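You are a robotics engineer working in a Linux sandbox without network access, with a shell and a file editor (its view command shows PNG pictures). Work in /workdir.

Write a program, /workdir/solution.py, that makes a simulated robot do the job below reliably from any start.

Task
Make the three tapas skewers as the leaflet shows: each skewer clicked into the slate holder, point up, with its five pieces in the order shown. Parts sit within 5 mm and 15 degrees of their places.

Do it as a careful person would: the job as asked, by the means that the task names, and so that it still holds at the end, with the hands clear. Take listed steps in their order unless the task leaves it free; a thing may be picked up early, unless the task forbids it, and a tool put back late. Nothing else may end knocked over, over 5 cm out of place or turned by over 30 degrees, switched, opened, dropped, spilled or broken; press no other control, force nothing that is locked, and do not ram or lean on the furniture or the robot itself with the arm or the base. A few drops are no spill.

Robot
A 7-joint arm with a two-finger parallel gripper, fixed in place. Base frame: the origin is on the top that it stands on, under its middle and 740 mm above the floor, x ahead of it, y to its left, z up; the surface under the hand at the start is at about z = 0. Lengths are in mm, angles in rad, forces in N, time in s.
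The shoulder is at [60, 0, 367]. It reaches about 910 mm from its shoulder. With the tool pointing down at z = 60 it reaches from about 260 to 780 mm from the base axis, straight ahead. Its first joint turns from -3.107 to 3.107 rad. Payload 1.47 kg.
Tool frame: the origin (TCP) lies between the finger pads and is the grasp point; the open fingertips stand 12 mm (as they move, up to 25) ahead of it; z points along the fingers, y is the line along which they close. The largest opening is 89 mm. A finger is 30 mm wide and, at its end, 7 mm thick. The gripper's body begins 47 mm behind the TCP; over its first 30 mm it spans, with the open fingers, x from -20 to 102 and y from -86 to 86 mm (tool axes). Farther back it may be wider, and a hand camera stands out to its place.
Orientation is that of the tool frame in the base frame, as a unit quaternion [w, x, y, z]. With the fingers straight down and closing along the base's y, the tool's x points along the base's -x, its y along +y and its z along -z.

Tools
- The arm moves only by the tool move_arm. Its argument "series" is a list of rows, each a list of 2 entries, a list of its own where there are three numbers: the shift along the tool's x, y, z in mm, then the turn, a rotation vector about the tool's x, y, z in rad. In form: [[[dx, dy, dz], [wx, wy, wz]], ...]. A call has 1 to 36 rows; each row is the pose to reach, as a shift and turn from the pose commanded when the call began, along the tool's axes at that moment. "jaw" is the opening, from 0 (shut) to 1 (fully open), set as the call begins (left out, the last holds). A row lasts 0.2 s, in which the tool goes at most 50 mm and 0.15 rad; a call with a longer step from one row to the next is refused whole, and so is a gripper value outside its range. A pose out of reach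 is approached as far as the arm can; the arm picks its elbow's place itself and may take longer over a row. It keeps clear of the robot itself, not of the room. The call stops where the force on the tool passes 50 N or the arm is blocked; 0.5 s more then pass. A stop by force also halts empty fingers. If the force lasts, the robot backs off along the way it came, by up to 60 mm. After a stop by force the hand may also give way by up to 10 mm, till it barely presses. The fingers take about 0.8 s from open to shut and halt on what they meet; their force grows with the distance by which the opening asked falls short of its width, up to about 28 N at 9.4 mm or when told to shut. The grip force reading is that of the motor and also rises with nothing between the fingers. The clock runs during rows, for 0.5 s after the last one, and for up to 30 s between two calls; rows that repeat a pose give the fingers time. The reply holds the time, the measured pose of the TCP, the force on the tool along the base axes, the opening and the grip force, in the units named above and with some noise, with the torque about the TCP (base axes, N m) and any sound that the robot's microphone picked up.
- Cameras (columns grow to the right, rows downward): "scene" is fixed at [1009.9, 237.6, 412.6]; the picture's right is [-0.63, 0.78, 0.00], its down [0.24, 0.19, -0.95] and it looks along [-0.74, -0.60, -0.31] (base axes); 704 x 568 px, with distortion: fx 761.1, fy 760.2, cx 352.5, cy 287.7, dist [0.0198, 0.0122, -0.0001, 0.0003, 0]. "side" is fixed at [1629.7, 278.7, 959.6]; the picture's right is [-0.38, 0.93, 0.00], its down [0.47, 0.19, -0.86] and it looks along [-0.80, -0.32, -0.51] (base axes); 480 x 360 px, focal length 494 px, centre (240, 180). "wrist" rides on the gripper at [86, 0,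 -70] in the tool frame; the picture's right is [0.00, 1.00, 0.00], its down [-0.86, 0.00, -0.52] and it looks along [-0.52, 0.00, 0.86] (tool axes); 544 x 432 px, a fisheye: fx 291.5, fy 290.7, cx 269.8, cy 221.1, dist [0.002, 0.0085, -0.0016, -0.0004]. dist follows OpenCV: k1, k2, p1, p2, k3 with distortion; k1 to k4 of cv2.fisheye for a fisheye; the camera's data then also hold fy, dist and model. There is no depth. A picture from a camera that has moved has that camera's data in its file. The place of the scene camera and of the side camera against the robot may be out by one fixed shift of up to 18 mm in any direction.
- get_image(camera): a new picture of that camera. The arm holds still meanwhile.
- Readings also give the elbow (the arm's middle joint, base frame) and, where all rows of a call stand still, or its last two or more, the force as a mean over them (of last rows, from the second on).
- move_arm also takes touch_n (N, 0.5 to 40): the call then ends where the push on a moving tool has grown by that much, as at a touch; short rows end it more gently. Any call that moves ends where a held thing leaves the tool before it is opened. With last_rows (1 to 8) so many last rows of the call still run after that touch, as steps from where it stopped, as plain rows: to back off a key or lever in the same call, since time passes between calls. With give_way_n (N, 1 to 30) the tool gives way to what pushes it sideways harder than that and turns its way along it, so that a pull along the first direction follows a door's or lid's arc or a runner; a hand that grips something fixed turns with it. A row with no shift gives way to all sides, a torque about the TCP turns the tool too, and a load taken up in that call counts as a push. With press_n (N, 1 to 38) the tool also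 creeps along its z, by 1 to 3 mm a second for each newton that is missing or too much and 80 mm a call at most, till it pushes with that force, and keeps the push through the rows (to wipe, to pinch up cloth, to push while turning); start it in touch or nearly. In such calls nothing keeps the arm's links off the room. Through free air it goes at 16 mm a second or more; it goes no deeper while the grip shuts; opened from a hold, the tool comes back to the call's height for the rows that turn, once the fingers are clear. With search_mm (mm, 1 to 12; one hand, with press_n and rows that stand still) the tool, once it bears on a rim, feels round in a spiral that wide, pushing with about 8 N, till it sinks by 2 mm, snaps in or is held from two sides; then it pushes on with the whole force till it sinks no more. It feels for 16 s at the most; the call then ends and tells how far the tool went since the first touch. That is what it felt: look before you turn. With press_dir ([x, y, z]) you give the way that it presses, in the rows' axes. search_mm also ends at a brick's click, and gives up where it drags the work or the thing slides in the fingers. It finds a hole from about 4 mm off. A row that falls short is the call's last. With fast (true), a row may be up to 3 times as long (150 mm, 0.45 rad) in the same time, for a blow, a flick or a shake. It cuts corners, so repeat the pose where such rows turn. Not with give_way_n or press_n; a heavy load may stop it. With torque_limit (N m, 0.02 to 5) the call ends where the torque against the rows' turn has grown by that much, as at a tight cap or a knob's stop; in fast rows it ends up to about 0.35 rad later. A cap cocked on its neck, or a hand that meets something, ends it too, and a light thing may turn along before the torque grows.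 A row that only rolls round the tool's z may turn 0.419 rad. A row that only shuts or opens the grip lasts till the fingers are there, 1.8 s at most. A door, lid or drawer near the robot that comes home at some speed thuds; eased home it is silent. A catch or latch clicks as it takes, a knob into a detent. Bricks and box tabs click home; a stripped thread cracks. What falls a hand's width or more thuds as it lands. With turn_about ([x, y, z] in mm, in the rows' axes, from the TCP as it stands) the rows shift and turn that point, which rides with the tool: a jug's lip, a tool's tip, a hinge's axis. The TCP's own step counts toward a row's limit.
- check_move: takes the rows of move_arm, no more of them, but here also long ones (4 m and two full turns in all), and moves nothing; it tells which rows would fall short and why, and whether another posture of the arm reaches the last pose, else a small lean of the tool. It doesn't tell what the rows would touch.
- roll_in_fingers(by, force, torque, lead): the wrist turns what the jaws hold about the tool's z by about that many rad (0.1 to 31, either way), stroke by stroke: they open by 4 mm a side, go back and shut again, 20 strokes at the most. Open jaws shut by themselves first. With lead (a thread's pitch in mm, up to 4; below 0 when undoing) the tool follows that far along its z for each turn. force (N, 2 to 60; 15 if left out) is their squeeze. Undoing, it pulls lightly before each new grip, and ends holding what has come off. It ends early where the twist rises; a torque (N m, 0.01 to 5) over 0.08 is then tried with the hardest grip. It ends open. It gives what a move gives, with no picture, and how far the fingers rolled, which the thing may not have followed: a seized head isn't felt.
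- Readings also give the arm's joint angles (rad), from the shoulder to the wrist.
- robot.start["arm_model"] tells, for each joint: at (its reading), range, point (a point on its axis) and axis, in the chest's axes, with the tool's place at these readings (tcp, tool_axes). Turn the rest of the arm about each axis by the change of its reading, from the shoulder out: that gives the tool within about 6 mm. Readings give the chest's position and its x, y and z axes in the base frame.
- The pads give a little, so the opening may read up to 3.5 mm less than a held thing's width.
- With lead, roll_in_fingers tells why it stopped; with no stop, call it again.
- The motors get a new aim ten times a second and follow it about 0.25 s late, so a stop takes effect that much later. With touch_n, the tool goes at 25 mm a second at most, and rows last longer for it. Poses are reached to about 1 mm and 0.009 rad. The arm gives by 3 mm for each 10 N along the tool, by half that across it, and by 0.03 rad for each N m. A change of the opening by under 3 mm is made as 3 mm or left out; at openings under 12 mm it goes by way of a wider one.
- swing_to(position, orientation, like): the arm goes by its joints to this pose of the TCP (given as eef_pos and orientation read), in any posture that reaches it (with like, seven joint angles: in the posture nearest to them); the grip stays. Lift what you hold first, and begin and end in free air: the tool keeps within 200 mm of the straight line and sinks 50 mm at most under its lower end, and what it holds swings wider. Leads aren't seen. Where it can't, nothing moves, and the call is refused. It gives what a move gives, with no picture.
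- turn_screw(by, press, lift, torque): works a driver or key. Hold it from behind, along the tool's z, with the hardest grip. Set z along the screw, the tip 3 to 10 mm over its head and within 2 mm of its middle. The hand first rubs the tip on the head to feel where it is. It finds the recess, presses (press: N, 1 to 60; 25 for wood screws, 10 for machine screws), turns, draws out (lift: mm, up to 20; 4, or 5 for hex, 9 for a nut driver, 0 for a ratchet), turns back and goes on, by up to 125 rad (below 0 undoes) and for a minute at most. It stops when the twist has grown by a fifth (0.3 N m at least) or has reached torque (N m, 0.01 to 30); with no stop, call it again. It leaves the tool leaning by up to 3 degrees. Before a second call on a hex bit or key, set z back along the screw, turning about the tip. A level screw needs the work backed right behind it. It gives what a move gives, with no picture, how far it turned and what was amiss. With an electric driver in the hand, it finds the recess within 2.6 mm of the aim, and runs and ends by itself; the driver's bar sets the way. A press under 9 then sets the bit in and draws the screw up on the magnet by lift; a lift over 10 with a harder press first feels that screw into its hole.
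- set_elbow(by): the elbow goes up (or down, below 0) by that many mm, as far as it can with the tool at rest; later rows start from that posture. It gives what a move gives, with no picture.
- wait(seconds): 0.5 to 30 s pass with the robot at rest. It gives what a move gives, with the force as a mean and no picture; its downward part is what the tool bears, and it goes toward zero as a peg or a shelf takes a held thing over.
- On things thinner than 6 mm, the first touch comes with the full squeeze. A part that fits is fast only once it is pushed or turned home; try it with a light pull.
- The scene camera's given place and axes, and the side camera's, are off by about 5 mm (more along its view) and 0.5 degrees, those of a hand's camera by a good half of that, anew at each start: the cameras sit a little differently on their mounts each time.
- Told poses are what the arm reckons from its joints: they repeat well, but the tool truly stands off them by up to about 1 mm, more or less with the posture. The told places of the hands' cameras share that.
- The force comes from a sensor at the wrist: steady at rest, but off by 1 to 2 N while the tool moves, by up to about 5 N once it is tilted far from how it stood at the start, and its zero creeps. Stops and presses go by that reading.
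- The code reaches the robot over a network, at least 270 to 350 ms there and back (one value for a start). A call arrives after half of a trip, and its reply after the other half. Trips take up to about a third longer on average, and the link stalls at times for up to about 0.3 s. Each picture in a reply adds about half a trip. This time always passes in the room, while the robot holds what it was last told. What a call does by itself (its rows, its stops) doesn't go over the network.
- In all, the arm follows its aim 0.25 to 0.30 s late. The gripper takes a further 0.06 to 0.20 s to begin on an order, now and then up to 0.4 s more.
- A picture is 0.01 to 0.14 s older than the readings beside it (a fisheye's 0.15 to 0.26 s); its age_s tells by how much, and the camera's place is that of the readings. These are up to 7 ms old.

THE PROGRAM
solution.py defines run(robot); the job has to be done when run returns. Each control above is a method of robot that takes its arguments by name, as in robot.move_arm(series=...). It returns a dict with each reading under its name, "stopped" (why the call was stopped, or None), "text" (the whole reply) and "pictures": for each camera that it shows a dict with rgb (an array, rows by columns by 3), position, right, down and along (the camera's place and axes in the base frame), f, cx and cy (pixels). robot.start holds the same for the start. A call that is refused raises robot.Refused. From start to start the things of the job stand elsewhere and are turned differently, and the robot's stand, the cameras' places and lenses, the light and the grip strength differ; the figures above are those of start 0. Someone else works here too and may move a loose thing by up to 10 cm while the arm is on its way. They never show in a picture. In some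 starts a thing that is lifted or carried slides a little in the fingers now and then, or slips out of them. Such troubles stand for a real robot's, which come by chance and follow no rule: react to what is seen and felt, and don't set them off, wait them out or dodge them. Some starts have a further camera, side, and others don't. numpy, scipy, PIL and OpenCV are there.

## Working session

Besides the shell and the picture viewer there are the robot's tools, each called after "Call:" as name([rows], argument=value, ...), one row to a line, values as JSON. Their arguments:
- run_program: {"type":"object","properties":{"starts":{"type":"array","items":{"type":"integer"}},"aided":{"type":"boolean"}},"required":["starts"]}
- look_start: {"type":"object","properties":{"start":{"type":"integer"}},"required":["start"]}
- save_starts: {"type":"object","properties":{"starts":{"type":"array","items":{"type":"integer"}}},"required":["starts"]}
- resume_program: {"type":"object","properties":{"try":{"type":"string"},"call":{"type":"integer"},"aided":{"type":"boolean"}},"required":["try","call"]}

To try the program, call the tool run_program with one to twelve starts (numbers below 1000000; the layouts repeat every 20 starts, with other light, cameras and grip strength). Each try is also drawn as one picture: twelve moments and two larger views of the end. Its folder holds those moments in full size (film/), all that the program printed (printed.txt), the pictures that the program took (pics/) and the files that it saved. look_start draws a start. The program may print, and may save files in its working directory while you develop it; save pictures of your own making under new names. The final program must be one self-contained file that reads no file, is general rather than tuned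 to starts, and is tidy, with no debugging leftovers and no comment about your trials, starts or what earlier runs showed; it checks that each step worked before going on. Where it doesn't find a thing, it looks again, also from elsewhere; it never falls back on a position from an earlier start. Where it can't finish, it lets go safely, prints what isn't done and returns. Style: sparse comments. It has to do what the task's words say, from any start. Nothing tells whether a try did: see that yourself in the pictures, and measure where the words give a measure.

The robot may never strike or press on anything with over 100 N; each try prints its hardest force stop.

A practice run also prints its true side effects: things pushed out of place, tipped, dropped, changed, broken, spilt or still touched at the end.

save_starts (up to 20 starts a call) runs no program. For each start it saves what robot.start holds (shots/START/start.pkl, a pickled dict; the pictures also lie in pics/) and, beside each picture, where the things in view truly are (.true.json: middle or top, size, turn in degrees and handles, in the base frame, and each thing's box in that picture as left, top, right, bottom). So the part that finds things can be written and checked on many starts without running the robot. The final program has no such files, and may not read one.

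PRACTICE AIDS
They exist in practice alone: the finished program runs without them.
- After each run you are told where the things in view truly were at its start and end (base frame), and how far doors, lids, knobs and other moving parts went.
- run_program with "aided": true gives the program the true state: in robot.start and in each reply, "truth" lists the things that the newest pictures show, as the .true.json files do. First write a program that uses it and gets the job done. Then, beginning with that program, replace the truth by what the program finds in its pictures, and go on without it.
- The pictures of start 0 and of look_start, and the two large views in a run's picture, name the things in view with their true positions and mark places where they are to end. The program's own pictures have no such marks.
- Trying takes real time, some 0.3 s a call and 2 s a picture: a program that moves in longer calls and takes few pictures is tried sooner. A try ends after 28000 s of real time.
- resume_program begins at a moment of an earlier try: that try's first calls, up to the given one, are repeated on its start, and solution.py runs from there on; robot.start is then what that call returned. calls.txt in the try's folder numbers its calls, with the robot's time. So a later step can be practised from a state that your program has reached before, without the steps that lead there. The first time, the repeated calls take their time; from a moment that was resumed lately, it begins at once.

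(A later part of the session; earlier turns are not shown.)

```bash
cd /workdir && sed -n 1,480p solution.py
```

```text
"""Three tapas skewers: click the skewers into the slate holder, then thread them layer by layer.

The hand leans, camera on top, so that the camera looks down the bore of the held piece
and the skewer passes between the hand's body and the camera.
"""
import itertools
from collections import namedtuple
from functools import cached_property

import cv2
import numpy as np
from scipy.optimize import least_squares
from scipy.spatial.distance import cdist
from scipy.spatial.transform import Rotation

RECIPES = {
    "red": ["gherkin", "onion", "tomato", "black olive", "green olive"],
    "yellow": ["chorizo", "cheese", "green olive", "cheese", "tomato"],
    "white": ["chorizo", "onion", "gherkin", "green olive", "black olive"],
}
ORDERS = list(RECIPES.values())

# end, bore: radii of the flat end and of the hole; bite: how far the jaws close under the width;
# mouth: least edge strength of the hole on a standing piece; colours: see View.tint.
Shape = namedtuple("Shape", "radius height end bore bite mouth colours")
SHAPES = {
    "green olive": Shape(11.0, 26.0, 5.5, 3.8, 3.6, 0.38, [(-0.11, -0.66, -0.52)]),
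    "black olive": Shape(10.0, 22.0, 5.0, 3.8, 3.4, 0.26, [(-0.09, 0.22, -1.7), (-0.1, 0.25, -1.1)]),
    "onion": Shape(11.8, 20.0, 6.3, 3.8, 3.5, 0.3, [(-0.01, 0.03, 0.05)]),
    "tomato": Shape(13.1, 24.0, 5.5, 4.0, 4.8, 0.42, [(1.2, -0.72, -0.65)]),
    "chorizo": Shape(15.0, 12.0, 14.8, 3.4, 2.3, 0.3, [(0.72, -0.45, -0.75)]),
    "gherkin": Shape(12.0, 16.0, 11.8, 3.4, 3.6, 0.36, [(-0.04, -0.41, -0.1), (-0.4, -0.3, -1.2)]),
    "cheese": Shape(10.0, 16.0, 9.9, 2.8, 2.2, 0.42, [(0.06, -0.25, 0.05)]),
    "skewer": Shape(6.0, 40.0, 5.9, 1.6, 12.0, 0.0, [(0.27, -0.45, -0.3)]),
}
FOODS, BALLS = [kind for kind in SHAPES if kind != "skewer"], ["onion", "tomato"]
TRAY_BLUE = 0.44
HOLDER_SIZE = np.array([220.0, 90.0, 32.0])
HOLE_PITCH, DOT_OFFSET, DOT_RADIUS = 70.0, 30.0, 6.0
HANDLE_LENGTH, SHAFT_LENGTH, SEAT_DEPTH = 40.0, 122.0, 18.0
TRAY_FLOOR, TRAY_RIM, SOCKET_TOP = 4.0, 10.0, 18.0

ACROSS, UP = np.eye(3)[1:]
FULL_OPENING, FINGERTIP, WRIST_RADIUS, LEAN = 89.0, 25.0, 75.0, 38.0
CRUISE, OVERHEAD = 205.0, 330.0


class Trouble(Exception):
    pass


def unit(v):
    return v / np.linalg.norm(v, axis=-1, keepdims=True)


def turn(vector):
    return Rotation.from_rotvec(vector).as_matrix()


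def angle_between(a, b):
    return Rotation.from_matrix(a.T @ b).magnitude()


def heading(degrees):
    angle = np.radians(degrees)
    return np.stack([np.cos(angle), np.sin(angle), 0 * angle], axis=-1)


def bearing(v):
    return np.degrees(np.arctan2(v[1], v[0]))


def wrap(degrees, period=360.0):
    return (degrees + period / 2) % period - period / 2


def yawed(degrees):
    return turn(np.multiply.outer(np.radians(degrees), UP))


def apart(a, b):
    return np.linalg.norm((a - b)[..., :2], axis=-1)


def attitude(azimuth, lean):
    """Tool axes with the camera toward the azimuth and the body leaning away from it."""
    h, s, c = heading(azimuth), np.sin(np.radians(lean)), np.cos(np.radians(lean))
    x, z = c * h + s * UP, s * h - c * UP
    return np.column_stack([x, np.cross(z, x), z])


def swivel_of(R, facing):
    """The tool's azimuth against the way the arm faces, counted so that the wrist does not pass its stop."""
    return wrap(bearing(np.cross(UP, R[:, 1])) - facing - 40) + 40


def lattice(low, high, step):
    ticks = [np.linspace(a, b, int(np.ceil((b - a) / step)) + 1) for a, b in zip(low, high)]
    return np.stack(np.meshgrid(*ticks), axis=-1).reshape(-1, len(ticks))


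def climb(score, start, spread, count=60, rounds=6):
    """Cross-entropy search for the parameters with the highest score."""
    random = np.random.default_rng(0)
    best, spread = np.array(start, float), np.array(spread, float)
    for _ in range(rounds):
        tries = best + spread * random.standard_normal((count, len(best)))
        tries[0] = best
        values = score(tries)
        best = tries[values.argmax()]
        elite = tries[np.argsort(-values)[:max(count // 8, 5)]]
        spread = 0.25 * spread + 0.6 * np.sqrt(((elite - best) ** 2).mean(axis=0))
    return best, values.max()


def hand_boxes(opening):
    """Corners (low, high) of the hand's parts in the tool frame, for y >= 0; fingers first."""
    w, tip = opening / 2, FINGERTIP - 13 * (opening / FULL_OPENING) ** 3
    return np.array([
        [(-15, w, tip - 42), (15, w + 7, tip)],
        [(-12, w, tip - 60), (12, w + 13, tip - 14)],
        [(-15, w, -50), (15, w + 30, tip - 42)],
        [(-15, w, -90), (15, 53 + 0.74 * w, -32)],
        [(-24, 0, -90), (28, 52, -47)],
        [(-38, 0, -160), (38, 52, -85)],
        [(-56, 0, -140), (-24, 20, -83)],
        [(-50, 0, -330), (50, 50, -160)],
        [(38, 0, -140), (90, 10, -108)],
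        [(74, 0, -108), (113, 16, -66)],
    ], float)


class View:
    """One picture of the hand's fisheye, with the error of its mount taken out."""

    def __init__(self, picture, p, R, opening, mount, white=None):
        self.rgb = picture["rgb"].astype(np.float32)
        self.focal = np.array([picture["f"], picture["fy"]])
        self.centre = np.array([picture["cx"], picture["cy"]])
        self.dist = picture["dist"]
        self.told = (np.array(picture["position"]),
                     np.column_stack([picture["right"], picture["down"], picture["along"]]))
        self.p, self.R, self.opening, self.white = p, R, opening, white
        self.remount(mount)

    def remount(self, mount):
        position, axes = self.told
        self.eye = position + axes @ mount[3:]
        self.axes = axes @ turn(mount[:3])

    def stretch(self, angle):
        a2, k = angle * angle, self.dist
        return 1 + a2 * (k[0] + a2 * (k[1] + a2 * (k[2] + a2 * k[3])))

    def project(self, points):
        q = (points - self.eye) @ self.axes
        r = np.hypot(q[..., 0], q[..., 1]) + 1e-9
        angle = np.minimum(np.arctan2(r, q[..., 2]), 1.6)
        return q[..., :2] * (angle * self.stretch(angle) / r)[..., None] * self.focal + self.centre

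    def on_level(self, point, z):
        """Where the line of sight through the point meets the level z."""
        return self.eye + (point - self.eye) * (z - self.eye[2]) / (point[2] - self.eye[2])

    @cached_property
    def tint(self):
        """Red against green, blue against yellow and brightness: logarithms, nought for the table."""
        r, g, b = cv2.split(np.log(cv2.GaussianBlur(self.rgb, (0, 0), 0.7) / self.white + 0.04))
        return np.dstack([r - g, b - (r + g) / 2, (r + g) / 2]).astype(np.float32)

    @cached_property
    def wood(self):
        return self.tint[..., 0] - self.tint[..., 1]

    @cached_property
    def slopes(self):
        weighted = np.dstack([self.tint[..., :2], np.exp(self.tint[..., 2] / 2) * 1.6])
        return [cv2.Sobel(weighted, -1, *order, scale=1 / 8) for order in ((1, 0), (0, 1))]

    @cached_property
    def free(self):
        """1 where the picture shows the room, 0 on the hand and outside the image circle."""
        mask = np.zeros(self.rgb.shape[:2], np.float32)
        cv2.circle(mask, self.centre.astype(int), int(1.08 * self.focal[0]), 1, -1)
        for side, (low, high) in itertools.product((1, -1), hand_boxes(self.opening)[:5]):
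            self.cover(mask, self.p + (lattice(low, high, 20) * [1, side, 1]) @ self.R.T)
        return mask

    def cover(self, mask, points):
        cv2.fillConvexPoly(mask, cv2.convexHull(self.project(points).round().astype(np.int32)), 0)

    def at(self, image, points):
        return sample(image, self.project(points))


def sample(image, pixels):
    grid = pixels.reshape(len(pixels) if pixels.ndim > 1 else 1, -1, 2).astype(np.float32)
    values = cv2.remap(image, grid[..., 0], grid[..., 1], cv2.INTER_LINEAR)
    return values.reshape(pixels.shape[:-1] + image.shape[2:])


def level_grid(centre, reach, step):
    """Points of a level square round the centre; rows run along y, columns along x."""
    t = np.arange(-reach, reach + step / 2, step)
    x, y = np.meshgrid(t, t)
    return centre + np.dstack([x, y, np.zeros_like(x)])


def ring_mean(image, inner, outer):
    n = int(outer + 1)
    r = np.hypot(*np.mgrid[-n:n + 1, -n:n + 1])
    kernel = np.clip(outer + 0.5 - r, 0, 1) * np.clip(r - inner + 0.5, 0, 1)
    return cv2.filter2D(image, -1, kernel / kernel.sum())


def peaks(score, least, spacing):
    top = cv2.dilate(score, np.ones((2 * spacing + 1,) * 2, np.uint8))
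    found = np.argwhere((score >= top) & (score > least))
    return [tuple(i) for i in found[np.argsort(-score[tuple(found.T)])]]


def unlike(tints, colour):
    """Distance from a colour in units of its usual scatter."""
    noise = 0.04 + 0.03 * colour[2] ** 2
    spread = np.float32([noise + 0.14 * abs(colour[0]), noise + 0.02 + 0.18 * abs(colour[1]), 0.35])
    return np.linalg.norm((tints - np.float32(colour)) / spread, axis=-1)


def resembles(tint, kind):
    return min(unlike(tint, colour) for colour in SHAPES[kind].colours) < 5


class Kinematics:
    def __init__(self, start):
        model, chest = start["arm_model"], np.array(start["chest position"])
        self.at = np.array(model["at"])
        self.low, self.high = np.array(model["range"]).T
        self.points = np.array(model["point"]) + chest
        self.axes = unit(np.array(model["axis"]))
        self.tcp = np.array(model["tcp"]) + chest
        self.tool = Rotation.from_matrix(np.array(model["tool_axes"]).T).as_matrix()
        self.foot = self.points[0] * [1, 1, 0]

    def forward(self, q):
        R, t, points, axes = np.eye(3), np.zeros(3), [], []
        for point, axis, step in zip(self.points, self.axes, turn(self.axes * (q - self.at)[:, None])):
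            points.append(R @ point + t)
            axes.append(R @ axis)
            t = t + R @ (point - step @ point)
            R = R @ step
        return R @ self.tcp + t, R @ self.tool, np.array(points), np.array(axes)

    def margin(self, q):
        """Distance in rad from the joint limits, the stretched or folded elbow and the flat wrist."""
        return min((q - self.low).min(), (self.high - q).min(), q[3] - 0.45, 2.95 - q[3], q[5] - 0.1)

    def posture(self, p, R):
        """An elbow-up posture for the pose, swivelled off the joint limits, and its margin."""
        facing = bearing(p - 200 * R[:, 2] - self.foot)
        roll = np.clip(-np.radians(swivel_of(R, facing)), -2.7, 2.7)
        q = np.array([np.radians(facing), 0.3, 0.0, 2.0, 0.0, 1.0, roll])
        for i in range(30):
            at, tool, points, axes = self.forward(q)
            error = np.append((p - at) / 300, Rotation.from_matrix(R @ tool.T).as_rotvec())
            J = np.vstack([np.cross(axes, at - points).T / 300, axes.T])
            inverse = J.T @ np.linalg.inv(J @ J.T + 1e-3 * np.eye(6))
            relief = (np.maximum(self.low + 0.4 - q, 0) - np.maximum(q - self.high + 0.4, 0)) * (i < 22)
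            step = inverse @ error + 2 * (relief - inverse @ J @ relief)
            q = q + step * min(1.0, 0.4 / (np.abs(step).max() + 1e-9))
        return q, self.margin(q) if np.linalg.norm(error) < 3e-3 else -1.0


def is_slate(view, holder):
    """Whether the supposed holder is dark nearly all over."""
    top = holder.top + lattice((-100, -36, 0), (100, 18, 0), 10) @ yawed(holder.yaw).T
    return np.percentile(view.at(view.rgb, top)[:, 1], 75) < 0.7 * view.at(view.rgb, holder.dots())[2, 1]


def spot_holder(view):
    """The holder, roughly, by its red, yellow and white dots; or None."""
    step = 1.5
    grid = level_grid(np.append(view.eye[:2], HOLDER_SIZE[2]), 450, step)
    top = view.at(view.rgb, grid) + 4
    spot, around = ring_mean(top, -1, 4 / step), ring_mean(top, 9 / step, 13 / step)
    contrast = np.log(spot[..., 0] / around.max(axis=2))
    kinds = {"red": [], "yellow": [], "white": []}
    for i in peaks(contrast, 0.35, 6)[:200]:
        r, g, b = spot[i]
        kind = "red" if r > 1.35 * g else "yellow" if g > 1.5 * b else "white"
        kinds[kind].append((grid[i], contrast[i]))
    best, best_score = None, 0.0
    for (red, a), (yellow, b) in itertools.product(kinds["red"], kinds["yellow"]):
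        if abs(np.linalg.norm(red - yellow) - HOLE_PITCH) < 5:
            for white, c in kinds["white"]:
                if np.linalg.norm(red + white - 2 * yellow) < 6 and min(a, b, c) > best_score:
                    holder = Holder.from_dots(np.array([red, yellow, white]))
                    if is_slate(view, holder):
                        best, best_score = holder, min(a, b, c)
    return best


def dot_place(view, guess):
    """The middle of the dot near the guess, or None if it isn't seen whole."""
    step = 0.33
    grid = level_grid(guess, 15, step)
    red = cv2.GaussianBlur(view.at(view.rgb, grid)[..., 0], (0, 0), 1.0)
    slate, bright = np.percentile(red, [35, 96])
    _, _, stats, centres = cv2.connectedComponentsWithStats((red > (slate + bright) / 2).astype(np.uint8))
    for (x, y, w, h, area), centre in zip(stats[1:], centres[1:]):
        round_enough = np.abs(np.array([w, h, 2 * np.sqrt(area / np.pi)]) * step - 2 * DOT_RADIUS).max() < 1.8
        if round_enough and bright > 1.4 * slate and min(x, y) > 0 and max(x + w, y + h) < len(red):
            return grid[0, 0] + np.append(centre * step, 0)
    return None


def dot_near(view, guess):
    places = (dot_place(view, guess + shift) for shift in [0, *8 * heading(np.arange(0, 360, 60))])
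    return next((place for place in places if place is not None), None)


class Holder:
    """Middle of the slate's top and its yaw; its x runs from the white dot to the red one."""

    def __init__(self, top, yaw):
        self.top, self.yaw = top, yaw

    @classmethod
    def from_dots(cls, dots):
        yaw = bearing(dots[0] - dots[2])
        return cls(dots.mean(axis=0) - DOT_OFFSET * heading(yaw + 90), yaw)

    def place(self, x, y=0.0, z=0.0):
        return self.top + yawed(self.yaw) @ [x, y, z]

    def hole(self, index):
        return self.place((1 - index) * HOLE_PITCH)

    def dots(self):
        return np.array([self.place((1 - index) * HOLE_PITCH, DOT_OFFSET) for index in range(3)])


def finger_offset(views):
    """How far to the side of the tool's axis the middle between the fingers shows."""
    step = 0.1
    y, z = np.meshgrid(np.arange(-700, 701) * step, np.arange(-15, 8, 2.0))
    lines = np.dstack([np.full_like(y, 15), y, z])
    shade = np.mean([np.log(view.at(view.rgb, view.p + lines @ view.R.T)[..., 1] + 10) for view in views], axis=0)
    match = sum(np.convolve(edges, -edges) for edges in np.gradient(cv2.GaussianBlur(shade, (0, 0), 2), axis=1))
    middle = len(match) // 2
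    return (match[middle - 50:middle + 51].argmax() - 50) * step / 2


def calibrate(views, holder):
    """The camera's mount error and the holder, from the dots in views from several sides."""
    seen = [(view, i, dot_near(view, dot)) for view in views for i, dot in enumerate(holder.dots())]
    seen = [(view, i, view.project(place)) for view, i, place in seen if place is not None]
    if len(seen) < 9:
        raise Trouble("the holder's dots are not seen well enough")

    def misfit(x):
        dots = Holder(x[6:9], x[9]).dots()
        for view in views:
            view.remount(x[:6])
        errors = [view.project(dots[i]) - pixel for view, i, pixel in seen]
        priors = [x[:3] / 0.005, x[3:6] / 3.0, [(x[8] - HOLDER_SIZE[2]) / 1.0]]
        return np.concatenate(errors + [0.3 * np.concatenate(priors)])

    fit = least_squares(misfit, np.concatenate([np.zeros(6), holder.top, [holder.yaw]]),
                        x_scale=[0.003] * 3 + [1.0] * 7, loss="soft_l1")
    if np.abs(misfit(fit.x)).max() > 3:
        raise Trouble("the views of the holder disagree")
    return fit.x[:6] - [0, 0, 0, finger_offset(views), 0, 0], Holder(fit.x[6:9], fit.x[9])


class Pose:
    """The hand by its pinch point (level with the pads' lowest corner), azimuth and lean."""

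    def __init__(self, point, azimuth, lean=LEAN):
        self.point, self.azimuth, self.lean = np.array(point, float), azimuth, lean
        self.R = attitude(azimuth, lean)
        x = -13 * np.clip(lean / LEAN, -1, 1)
        self.p = self.point - self.R @ [x, 0, FINGERTIP] + UP * (15 - abs(x)) * abs(self.R[2, 0])

    def at(self, z):
        return Pose([*self.point[:2], z], self.azimuth, self.lean)

    def shifted(self, by):
        return Pose(self.point + by, self.azimuth, self.lean)

    def holding(self, spot, point):
        """Shifted so that a spot of the tool lies at the point."""
        return self.shifted(point - self.p - self.R @ spot)

    def toward(self, goal, step):
        by, azimuth, lean = goal.point - self.point, goal.azimuth - self.azimuth, goal.lean - self.lean
        n = int(np.ceil(max(np.linalg.norm(by) / step, np.hypot(azimuth, lean) / 7.0, 1e-6)))
        return [Pose(self.point + by * t, self.azimuth + azimuth * t, self.lean + lean * t)
                for t in np.arange(1, n + 1) / n]


def clearance(poses, opening, cloud):
    """Least gap between the hand and the obstacles; at the fingers a gap counts threefold."""
    boxes = hand_boxes(opening)
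    middle, half, weight = boxes.mean(axis=1), np.diff(boxes, axis=1)[:, 0] / 2, np.ones(len(boxes))
    weight[:2] = 3
    least = 50.0
    cloud = cloud[apart(cloud[:, :3], poses[0].p) < 380 + apart(poses[0].p, poses[-1].p)]
    for pose in poses:
        local = (cloud[:, :3] - pose.p) @ pose.R
        local[:, 1] = np.abs(local[:, 1])
        near = (local[:, 1] < 125) & (np.abs(local[:, 0] - 28) < 125) & (local[:, 2] < 55)
        gaps = np.linalg.norm(np.maximum(np.abs(local[near, None] - middle) - half, 0), axis=2) - cloud[near, 3:]
        lowest = pose.p[2] + middle @ pose.R[2] - half @ np.abs(pose.R[2])
        least = min(least, (gaps * weight).min(initial=least), lowest[2:].min() - TRAY_FLOOR)
        if least <= 0:
            break
    return least


def between(start, end):
    """Frames from one frame to another, in steps that a row can take."""
    shift, twist = end[0] - start[0], Rotation.from_matrix(start[1].T @ end[1]).as_rotvec()
    n = int(max(np.linalg.norm(shift) / 45, np.linalg.norm(twist) / 0.14)) + 1
    return [(start[0] + shift * t, start[1] @ turn(twist * t)) for t in np.arange(1, n + 1) / n]


class Arm:
    def __init__(self, robot):
        self.robot, self.model, self.pose = robot, Kinematics(robot.start), None
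        self.mount, self.white, self.snapped = np.zeros(6), None, False
        self.read(robot.start)
        self.aim = self.p, self.R

    def read(self, reply):
        self.p, self.R = np.array(reply["eef_pos"]), Rotation.from_quat(np.roll(reply["orientation"], -1)).as_matrix()
        self.opening, self.squeeze, self.stopped = reply["opening"], reply["grasp_force"], reply.get("stopped") or ""
        self.elbow_out = abs(reply["joint angles"][2]) > 1.2
        self.snapped |= any(line.startswith("heard") and "snap" in line for line in reply.get("text", "").splitlines())

    def rows(self, frames):
        p, R = self.aim
        return [[(R.T @ (to - p)).tolist(), Rotation.from_matrix(R.T @ axes).as_rotvec().tolist()]
                for to, axes in frames]

    def follow(self, frames, width=None, **options):
        """Runs the frames; the aim is mostly kept by dead reckoning, which is steadier than the readings."""
        if width is not None:
            options["jaw"] = float(np.clip(width / FULL_OPENING, 0, 1))
        frames = [frame for start, end in zip([self.aim] + frames, frames) for frame in between(start, end)]
        for i in range(0, len(frames), 36):
            part = frames[i:i + 36]
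            self.read(self.robot.move_arm(series=self.rows(part), **options))
            p, R = part[-1]
            off = max(np.linalg.norm(self.p - p), 130 * angle_between(self.R, R))
            if self.stopped or off > 4:
                self.aim = self.p, self.R
                return False
            gain = 0.2 if off < 1.2 else 0.6
            self.aim = p + gain * (self.p - p), R @ turn(gain * Rotation.from_matrix(R.T @ self.R).as_rotvec())
        return True

    def go(self, *goals, step=40.0, **options):
        poses = [self.pose]
        for goal in goals:
            poses += poses[-1].toward(goal, step)
        arrived = self.follow([(pose.p, pose.R) for pose in poses[1:] + poses[-1:]], **options)
        near = min(poses, key=lambda pose: np.linalg.norm(pose.p - self.p) + 200 * angle_between(pose.R, self.R))
        self.pose = poses[-1] if arrived else near.shifted(self.p - near.p)
        return arrived

    def spot(self, point):
        """Tool coordinates of a point once the closing fingers have centred it."""
        return (point - self.p) @ self.R * [1, 0, 1]

    def where(self, spot):
        return self.p + self.R @ spot

    def bring(self, spot, target, **options):
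        """Shifts a spot of the tool to the target, reckoned from where the tool reads now."""
        self.aim, self.pose = (self.p, self.aim[1]), self.pose.shifted(self.p - self.pose.p)
```

```bash
cd /workdir && sed -n 480,900p solution.py
```

```text
        self.aim, self.pose = (self.p, self.aim[1]), self.pose.shifted(self.p - self.pose.p)
        return self.go(self.pose.shifted(target - self.where(spot)), **options)

    def rise(self, z):
        """Straight up from wherever the tool is, as far as it reaches; false if something stops it."""
        self.pose, (p, R) = None, self.aim
        return p[2] > z - 1 or self.follow([(p + UP * (z - p[2]), R)]) or not self.stopped

    def grip(self, width):
        self.follow([self.aim] * 2, width)

    def press(self, force, rows, **options):
        """Pushes straight down."""
        self.read(self.robot.move_arm(series=self.rows([self.aim] * rows), press_n=force,
                                      press_dir=(-self.aim[1][2]).tolist(), **options))
        self.aim, self.pose = (self.p, self.R), self.pose.shifted(self.p - self.pose.p)

    def roomy(self, facing, swivel):
        return Pose(self.model.foot + 420 * heading(facing) + OVERHEAD * UP, facing + swivel, 10)

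    def swing(self, facing, swivel):
        """Up, then by the joints to a roomy pose; where that is refused, again from a nearer one."""
        pose = self.roomy(facing, swivel)
        goal = {"position": pose.p.tolist(), "orientation": np.roll(Rotation.from_matrix(pose.R).as_quat(), 1).tolist()}
        if not self.rise(OVERHEAD + FINGERTIP):
            return False
        like = {"like": self.model.posture(pose.p, pose.R)[0].tolist()}
        for options in (like, like, {}):
            try:
                self.read(self.robot.swing_to(**goal, **options))
                break
            except self.robot.Refused:
                here = self.facing(self.p)
                other = self.roomy(here, np.clip(swivel_of(self.R, here), -100, 100))
                self.follow([(other.p, other.R)])
        arrived = not self.stopped and np.linalg.norm(self.p - pose.p) < 4 and angle_between(self.R, pose.R) < 0.05
        self.aim, self.pose = ((pose.p, pose.R), pose) if arrived else ((self.p, self.R), None)
        return arrived

    def ease(self, poses, cloud):
        """The least margin of the joints in rad; 100 mm of room round the wrist count as one."""
        postures, margins = zip(*(self.model.posture(pose.p, pose.R) for pose in poses))
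        wrists = [self.model.forward(q)[2][5] for q in postures]
        return min(*margins, ((cdist(wrists, cloud[:, :3]) - cloud[:, 3]).min() - WRIST_RADIUS) / 100)

    def facing(self, point):
        return bearing(point - self.model.foot)

    def look(self):
        picture = self.robot.get_image(camera="wrist")["pictures"]["wrist"]
        return View(picture, self.p, self.R, self.opening, self.mount, self.white)


CIRCLE = heading(np.arange(5, 366, 20.0))


def silhouettes(kind, centres, frames, eye):
    """Closed outlines of a shape as seen from the eye, for many places at once."""
    shape, sight = SHAPES[kind], centres - eye
    along = unit(sight)
    across = unit(np.cross(along, [0.6, 0.8, 0.0]))
    normals = CIRCLE @ np.stack([across, np.cross(along, across), along], axis=1)
    normals = (normals - (along * shape.radius / np.linalg.norm(sight, axis=1)[:, None])[:, None]) @ frames
    half = shape.height / 2
    if kind == "cheese":
        points = np.sign(normals) * [shape.radius, shape.radius, half]
    else:
        c2, flat = half ** 2 / (1 - (shape.end / shape.radius) ** 2), np.hypot(normals[..., :1], normals[..., 1:2])
        steep = normals[..., 2:]
        z = np.clip(c2 * steep / np.sqrt(c2 * steep ** 2 + (shape.radius * flat) ** 2), -half, half)
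        points = np.dstack([normals[..., :2] / flat * shape.radius * np.sqrt(1 - z * z / c2), z])
    return centres[:, None] + points @ frames.transpose(0, 2, 1)


def edge_strength(view, curves, steps):
    """Mean strength, 0 to 1, of the picture's edges along each of the curves."""
    pixels = view.project(curves)
    runs = np.diff(pixels, axis=1)[:, :, None]
    length = np.linalg.norm(runs, axis=-1) + 1e-6
    pixels = (pixels[:, :-1, None] + runs * (np.arange(steps)[:, None] + 0.5) / steps).reshape(len(curves), -1, 2)
    dx, dy = (sample(image, pixels).reshape(runs.shape[:2] + (steps, 3)) for image in view.slopes)
    across = np.linalg.norm(dx * runs[..., 1:] - dy * runs[..., :1], axis=-1) / length
    along = np.linalg.norm(dx * runs[..., :1] + dy * runs[..., 1:], axis=-1) / length
    strength = np.maximum(across - 0.7 * along, 0)
    return ((strength / (strength + 0.12)).mean(axis=2) * length[..., 0]).sum(axis=1) / length.sum(axis=(1, 2))


def woodiness(view, shafts, axes):
    """How far shafts through the points stand out from what is beside them."""
    side = 4.5 * unit(np.cross(shafts - view.eye, axes))
    left, middle, right = (view.at(view.wood, shafts + k * side) for k in (-1, 0, 1))
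    return view.at(view.free, shafts) * np.clip(middle - np.maximum(left, right), 0, 0.5)


def evidence(view, kind, centres, frames):
    """How well the outline and the bore's mouth, or a fallen skewer's shaft, show; for many places at once."""
    shape, axes = SHAPES[kind], frames[:, :, 2]
    facing = (unit(view.eye - centres) * axes).sum(axis=1)
    ends = centres + np.sign(facing)[:, None] * axes * shape.height / 2

    def on_end(curve):
        return ends[:, None] + curve @ frames.transpose(0, 2, 1)

    def red(radius):
        return np.median(view.at(view.tint, on_end(CIRCLE * radius)) @ [0.5, 0, 1], axis=1)

    outline = edge_strength(view, silhouettes(kind, centres, frames, view.eye), 5 if kind == "cheese" else 2)
    if shape.end > 0.9 * shape.radius:
        rim = heading(np.arange(45, 406, 90.0)) * np.sqrt(2) if kind == "cheese" else CIRCLE
        outline = 0.6 * outline + 0.4 * edge_strength(view, on_end(rim * shape.end), 36 // (len(rim) - 1))
    if kind == "skewer":
        along = shape.height / 2 + SHAFT_LENGTH * np.linspace(0.05, 0.85, 14)
        shafts = centres[:, None] + axes[:, None] * along[:, None]
        return outline, 3 * woodiness(view, shafts, axes[:, None]).mean(axis=1) * (1 - np.abs(axes[:, 2]))
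    mouth = edge_strength(view, on_end(CIRCLE[::2] * shape.bore), 2) * np.clip(3 * np.abs(facing) - 0.5, 0, 1)
    if kind in BALLS:
        # A bore is dark, which tells it from a highlight.
        mouth *= np.clip((red(1.4 * shape.bore) - red(0.5 * shape.bore)) / 0.3, 0, 1)
    return outline, mouth


class Piece:
    """A piece, or a skewer's handle, by its middle and its axes; the third runs along the bore or to the point."""

    def __init__(self, kind, centre, frame=np.eye(3)):
        self.kind, self.shape, self.centre, self.frame = kind, SHAPES[kind], np.array(centre, float), frame
        self.rounded = self.shape.end < 0.9 * self.shape.radius
        self.outline = self.mouth = self.off_colour = self.merit = 0.0
        self.examined = False

    @property
    def upright(self):
        return abs(self.frame[2, 2]) > 0.97

    @property
    def foot(self):
        return self.centre - UP * self.extent(UP)

    def moved(self, p, R):
        return Piece(self.kind, p + R @ self.centre, R @ self.frame)

    def confirms(self, expected, off_colour):
        return self.outline > 0.2 and self.off_colour < off_colour and apart(self.centre, expected.centre) < 4

    def extent(self, direction):
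        """Half the size along a direction."""
        x, y, z = np.abs(direction @ self.frame)
        across = self.shape.radius * (x + y if self.kind == "cheese" else np.hypot(x, y))
        along = z * self.shape.height / 2
        return np.hypot(across, along) if self.rounded else across + along

    def balls(self):
        """Balls (x, y, z, radius) that cover it."""
        radius, half = self.shape.radius, self.shape.height / 2
        if self.kind != "skewer":
            return np.array([[*self.centre, 1.15 * max(radius, half) + 1]])
        along = np.arange(3 - half, half + SHAFT_LENGTH, 4.0)
        return np.column_stack([self.centre + np.outer(along, self.frame[:, 2]), np.where(along < half, radius, 2.0)])

    def fitted(self, views, pose, spread, count=60, rounds=6):
        """The best fitting piece among pose(parameters), which gives centres and frames."""
        def score(tries):
            seen = [evidence(view, self.kind, *pose(tries)) for view in views]
            return np.mean([outline + 0.35 * mouth for outline, mouth in seen], axis=0)

        best, value = climb(score, np.zeros(len(spread)), spread, count, rounds)
        centres, frames = pose(best[None])
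        piece = Piece(self.kind, centres[0], frames[0])
        shown = [evidence(view, self.kind, centres, frames) for view in views]
        piece.outline, piece.mouth = np.mean(shown, axis=0)[:, 0]
        piece.off_colour = np.mean([piece.colour_misfit(view) for view in views])
        piece.merit = value - 0.12 * piece.off_colour
        return piece

    def standing(self, views, spread=2.5):
        """Fits the place on its level, and for cheese the turn."""
        def pose(tries):
            return self.centre + tries * [1, 1, 0], yawed(tries[:, 2]) @ self.frame

        if self.kind == "cheese":
            return self.fitted(views, pose, [spread, spread, 25.0], 160, 7)
        return self.fitted(views, pose, [spread, spread, 0.0])

    def lying(self, views, floor, tilt, yaw, spread):
        """Fits the place and the direction of the axis, which is tilted by about so much."""
        shape, skewer = self.shape, self.kind == "skewer"
        height = 0.96 * shape.radius if tilt > 70 else (shape.radius + shape.height / 2) / 2
        centre = np.append(self.centre[:2], floor + height)

        def pose(tries):
            tilts = turn(np.outer(np.radians(tilt + tries[:, 4]), [0, 1, 0]))
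            return centre + tries[:, :3], yawed(yaw + tries[:, 3]) @ tilts

        spreads = [4.0, 4.0, 2.0, spread, 4.0] if skewer else [2.0, 2.0, 0.5, spread, 5.0 * (self.kind in BALLS)]
        return self.fitted(views, pose, spreads, 100, 7 + 5 * skewer)

    def resting(self, views, floor):
        """The best fit among all the ways in which it may have come to rest; only balls rest aslant."""
        if self.kind == "skewer":
            fits = [self.lying(views, floor, 90, yaw, 8) for yaw in range(0, 360, 15)]
        else:
            fits = [Piece(self.kind, [*self.centre[:2], floor + self.shape.height / 2]).standing(views)]
            fits += [self.lying(views, floor, 90, yaw, 15) for yaw in range(0, 180, 30)]
            fits += [self.lying(views, floor, 50, yaw, 20) for yaw in range(0, 360, 40) if self.kind in BALLS]
        return max(fits, key=lambda piece: piece.merit)

    def tints(self, view):
        outline = silhouettes(self.kind, self.centre[None], self.frame[None], view.eye)[0]
        return view.at(view.tint, np.vstack([self.centre + k * (outline - self.centre) for k in (0.5, 0.7)]))

    def colour_misfit(self, view):
        tints = self.tints(view)
        return np.percentile(np.min([unlike(tints, colour) for colour in self.shape.colours], axis=0), 40)


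def blobs(view, least):
    """Places and tints of whatever is about as large as a piece and unlike its surroundings."""
    step = 2.0
    grid = level_grid(np.append(view.eye[:2], 14.0), 0.9 * view.eye[2] + 20, step)
    top = view.at(view.tint, grid)
    inside, smooth = ring_mean(top, 2 / step, 8 / step), cv2.GaussianBlur(top, (0, 0), 1.0)
    shifts = (heading(np.arange(0, 360, 30.0))[:, :2] * 21 / step).round().astype(int)
    contrast = np.sort([np.linalg.norm((inside - np.roll(smooth, shift, (0, 1))) * [1.5, 1.5, 1], axis=2)
                        for shift in shifts], axis=0)[1:5].mean(axis=0)
    return [(grid[i], inside[i]) for i in peaks(contrast.astype(np.float32), least, 7)
            if min(*i, len(grid) - max(i)) > 21 / step]


LEAFLET = (-212.0, 0.0), (212.0, 306.0)
LEAFLET_LEAN = 30.0
DARK_PRINT = [((73, 26), (195, 75)), ((-46, 21), (45, 43)), ((-195, 208), (-78, 238))]
PEDESTAL = (-135.0, -132.0, 105.0), (155.0, 132.0, 105.0)
# Other furniture may stand right by the table's ends.
TABLE_END = (600.0, -360.0, -30.0), (600.0, 440.0, 150.0)
RANGE = 520.0


def on_leaflet(places, spots):
    """Points of the leaning board, for its places (x, y, yaw) and spots (across, up) on it."""
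    lean = np.radians(LEAFLET_LEAN)
    points = np.column_stack([-spots[:, 0], -np.sin(lean) * spots[:, 1], np.cos(lean) * spots[:, 1]])
    return points @ np.swapaxes(yawed(places[..., 2]), -1, -2) + (places * [1, 1, 0])[..., None, :]


def border(low, high, step):
    points = lattice(low, high, step)
    return points[(np.isclose(points, low) | np.isclose(points, high))[:, :2].any(axis=1)]


def find_leaflet(views, holder):
    def match(gap):
        dark = np.vstack([border(np.add(low, 3), np.add(high, -3), 9) for low, high in DARK_PRINT])
        light = np.vstack([border(np.add(low, -gap), np.add(high, gap), 9) for low, high in DARK_PRINT])

        def score(places):
            total = 0.0
            for view, (spots, sign) in itertools.product(views, ((dark, -1), (light, 1))):
                pixels = view.project(on_leaflet(places, spots))
                shade = np.clip(sample(view.tint, pixels)[..., 2] + 0.5, -0.3, 0.3)
                total = total + sign * (shade * sample(view.free, pixels)).mean(axis=1)
            return total / len(views)
        return score

    behind = np.append(holder.place(0, -170)[:2], holder.yaw)
    place, _ = climb(match(7), behind, [50, 30, 8], 500, 5)
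    place, quality = climb(match(3), place, [4, 4, 1], 100, 6)
    if quality < 0.07:
        raise Trouble("the leaflet is not found")
    return place


def find_trays(views, holder):
    """Middle, half size and yaw of each tray."""
    step = 2.0
    grid = level_grid(holder.top * [1, 1, 0] + 8 * UP, 600, step)
    seen = [view.at(view.free, grid) * unit(view.eye - grid)[..., 2] ** 4 for view in views]
    blue = sum(w * (view.at(view.tint, grid)[..., 1] > TRAY_BLUE / 2) for view, w in zip(views, seen))
    mask = cv2.morphologyEx((blue > 0.5 * sum(seen) + 0.01).astype(np.uint8), cv2.MORPH_OPEN, np.ones((7, 7)))
    trays = []
    for contour in cv2.findContours(mask, cv2.RETR_EXTERNAL, cv2.CHAIN_APPROX_NONE)[0]:
        middle, size, yaw = cv2.minAreaRect(contour)
        if min(size) * step > 150:
            trays.append(((grid[0, 0] + np.append(middle, 0) * step) * [1, 1, 0], np.array(size) * step / 2, yaw))
    return trays


def find_skewers(views, holder):
    """Places of upright skewers, the plainest first."""
    heights = TRAY_FLOOR + HANDLE_LENGTH + np.linspace(14, 0.8 * SHAFT_LENGTH, 8)

    def score(feet):
        shafts = feet[..., None, :] + np.outer(heights, UP)
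        seen = sum(view.at(view.free, shafts).sum(axis=-1) for view in views)
        return sum(woodiness(view, shafts, UP).sum(axis=-1) for view in views) / (seen + len(heights) / 2)

    found = []
    for x in (-330, 0, 330):
        grid = level_grid(holder.place(x, -20) * [1, 1, 0], 190, 2.0)
        for i in peaks(score(grid).astype(np.float32), 0.06, 12)[:6]:
            near = level_grid(grid[i], 2.5, 0.25).reshape(-1, 3)
            fine = score(near)
            if fine.max() > 0.13 and all(apart(grid[i], other) > 10 for _, other in found):
                found.append((fine.max(), near[fine.argmax()]))
    return [place for _, place in sorted(found, key=lambda pair: -pair[0])]


def showing(views, point):
    """The views in which the hand does not cover the point, the nearest first."""
    views = [view for view in views if view.at(view.free, point + CIRCLE * 5).min() > 0.99]
    return sorted(views, key=lambda view: np.linalg.norm(view.eye - point))


class World:
    """What stands where: the holder, the leaflet, the trays, the skewers and the pieces."""

    def __init__(self):
        self.holder = self.table = self.leaflet = None
        self.trays, self.sockets, self.pieces, self.stacks = [], [], [], {}
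        self.dismissed, self.dents = [], []

    def survey(self, views, holder):
        self.leaflet, self.trays, self.pieces = find_leaflet(views, holder), find_trays(views, holder), []
        self.holder, self.table = holder, holder.top[2] - HOLDER_SIZE[2]
        for place in find_skewers(views, holder):
            if self.missing("skewer") and all(apart(place, holder.hole(index)) > 9 for index in self.stacks):
                sunk = min(apart(place, holder.hole(index)) for index in range(len(ORDERS))) < 6
                centre = place + UP * (self.surface(place) - sunk * (SEAT_DEPTH - 1.5) + HANDLE_LENGTH / 2)
                if near := showing(views, centre):
                    handle = Piece("skewer", centre).standing(near[:3], 2.0)
                    if handle.outline > 0.35 and handle.off_colour < 3.3 and not self.at(handle.centre):
                        self.pieces.append(handle)
        self.sockets = self.sockets or [skewer.foot for skewer in self.pieces]
        for view in views:
            self.observe(view)
        for index, stack in self.stacks.items():
            for kind in ORDERS[index][len(stack):][:1]:
                if self.missing(kind) and self.bears(views, index, kind):
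                    stack.append(kind)
        for kind in SHAPES:
            if self.missing(kind):
                self.suspect(views, kind)

    def of_kind(self, kind):
        return [piece for piece in self.pieces if piece.kind == kind]

    def missing(self, kind):
        wanted = sum((["skewer"] + order).count(kind) for order in ORDERS)
        placed = sum((["skewer"] + stack).count(kind) for stack in self.stacks.values())
        return max(wanted - placed - len(self.of_kind(kind)), 0)

    def at(self, point):
        return next((piece for piece in self.pieces if apart(piece.centre, point) < 4), None)

    def doubts(self, piece):
        """How often a close look has found nothing at its place."""
        return sum(apart(piece.centre, place) < 15 for place in self.dismissed)

    def dented(self, piece, azimuth):
        """How often it has given way to a pinch from about this side."""
        sides = [side for place, side in self.dents if apart(piece.centre, place) < 8]
        return sum(np.cos(np.radians(azimuth - side)) ** 2 for side in sides)

    def forget(self, piece):
        self.pieces = [other for other in self.pieces if apart(other.centre, piece.centre) > 6]

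    def surface(self, point):
        if (np.abs((point - self.holder.top) @ yawed(self.holder.yaw))[:2] < HOLDER_SIZE[:2] / 2).all():
            return self.holder.top[2]
        inside = any((np.abs((point - middle) @ yawed(yaw))[:2] < half).all() for middle, half, yaw in self.trays)
        return self.table + TRAY_FLOOR * inside

    def stack_top(self, index):
        filled = sum(SHAPES[kind].height for kind in self.stacks[index])
        return self.holder.hole(index) + UP * (HANDLE_LENGTH - SEAT_DEPTH + filled)

    def point_of(self, index):
        return self.holder.hole(index) + UP * (HANDLE_LENGTH - SEAT_DEPTH + SHAFT_LENGTH)

    def posts(self):
        """Upright round things as (foot, top, radius)."""
        posts = [(foot, foot[2] + SOCKET_TOP - TRAY_FLOOR, 11.0) for foot in self.sockets]
        for index, stack in self.stacks.items():
            foot = self.holder.hole(index)
            posts += [(foot, self.stack_top(index)[2], 15.0 if stack else 6.0), (foot, self.point_of(index)[2], 2.0)]
        return posts

    def obstacles(self, but=None):
        """Balls (x, y, z, radius) on everything that the hand must keep off, but one piece."""
        size, end = HOLDER_SIZE / 2 * [1, 1, 0], lattice(*TABLE_END, 25)
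        fixed = np.vstack([lattice(-size, size, 7), end, end * [-1, 1, 1]])
        parts = [(self.holder.top + fixed @ yawed(self.holder.yaw).T, 0.0),
                 (on_leaflet(self.leaflet, lattice(*LEAFLET, 11)), 4.0), (lattice(*PEDESTAL, 14), 2.0)]
        for middle, half, yaw in self.trays:
            rim = border([*(2.5 - half), 0], [*(half - 2.5), 0], 3) @ yawed(yaw).T
            parts.append((middle + rim + UP * (self.table + TRAY_RIM - 3), 3.0))
        for foot, top, radius in self.posts():
            parts.append((lattice(foot, [*foot[:2], max(top - 0.6 * radius, foot[2])], 5), radius))
        balls = [np.column_stack([points, np.full(len(points), radius)]) for points, radius in parts]
        others = [piece for piece in self.pieces if but is None or apart(piece.centre, but.centre) > 6]
        return np.vstack(balls + [piece.balls() for piece in others])

    def shows(self, view):
        """A test of whether a loose piece at a point would show whole, and from above, in the picture."""
        mask = view.free.copy()
        for low in lattice(LEAFLET[0], np.array(LEAFLET[1]) - [106, 102], 106):
            view.cover(mask, on_leaflet(self.leaflet, lattice(low + [0, 6], low + [106, 108], 55)))
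        view.cover(mask, lattice(*PEDESTAL, 60))
        feet = [skewer.foot for skewer in self.of_kind("skewer") if skewer.upright]
        for foot, top, radius in self.posts() + [(foot, foot[2] + HANDLE_LENGTH, 6.0) for foot in feet]:
            if radius > 3:
                view.cover(mask, np.vstack([foot + CIRCLE * radius, [*foot[:2], top] + CIRCLE * radius]))

        def test(point, radius=11):
            steep = view.eye[2] - point[2] > 0.75 * np.linalg.norm(view.eye - point)
            return steep and view.at(mask, point + CIRCLE * radius).min() > 0.99
        return test

    def clear_views(self, views, point):
        """The views in which nothing hides the point, the nearest first."""
        def hidden(view):
            return self.surface(point) < SOCKET_TOP < self.surface(view.on_level(point, self.holder.top[2] + 3))
```

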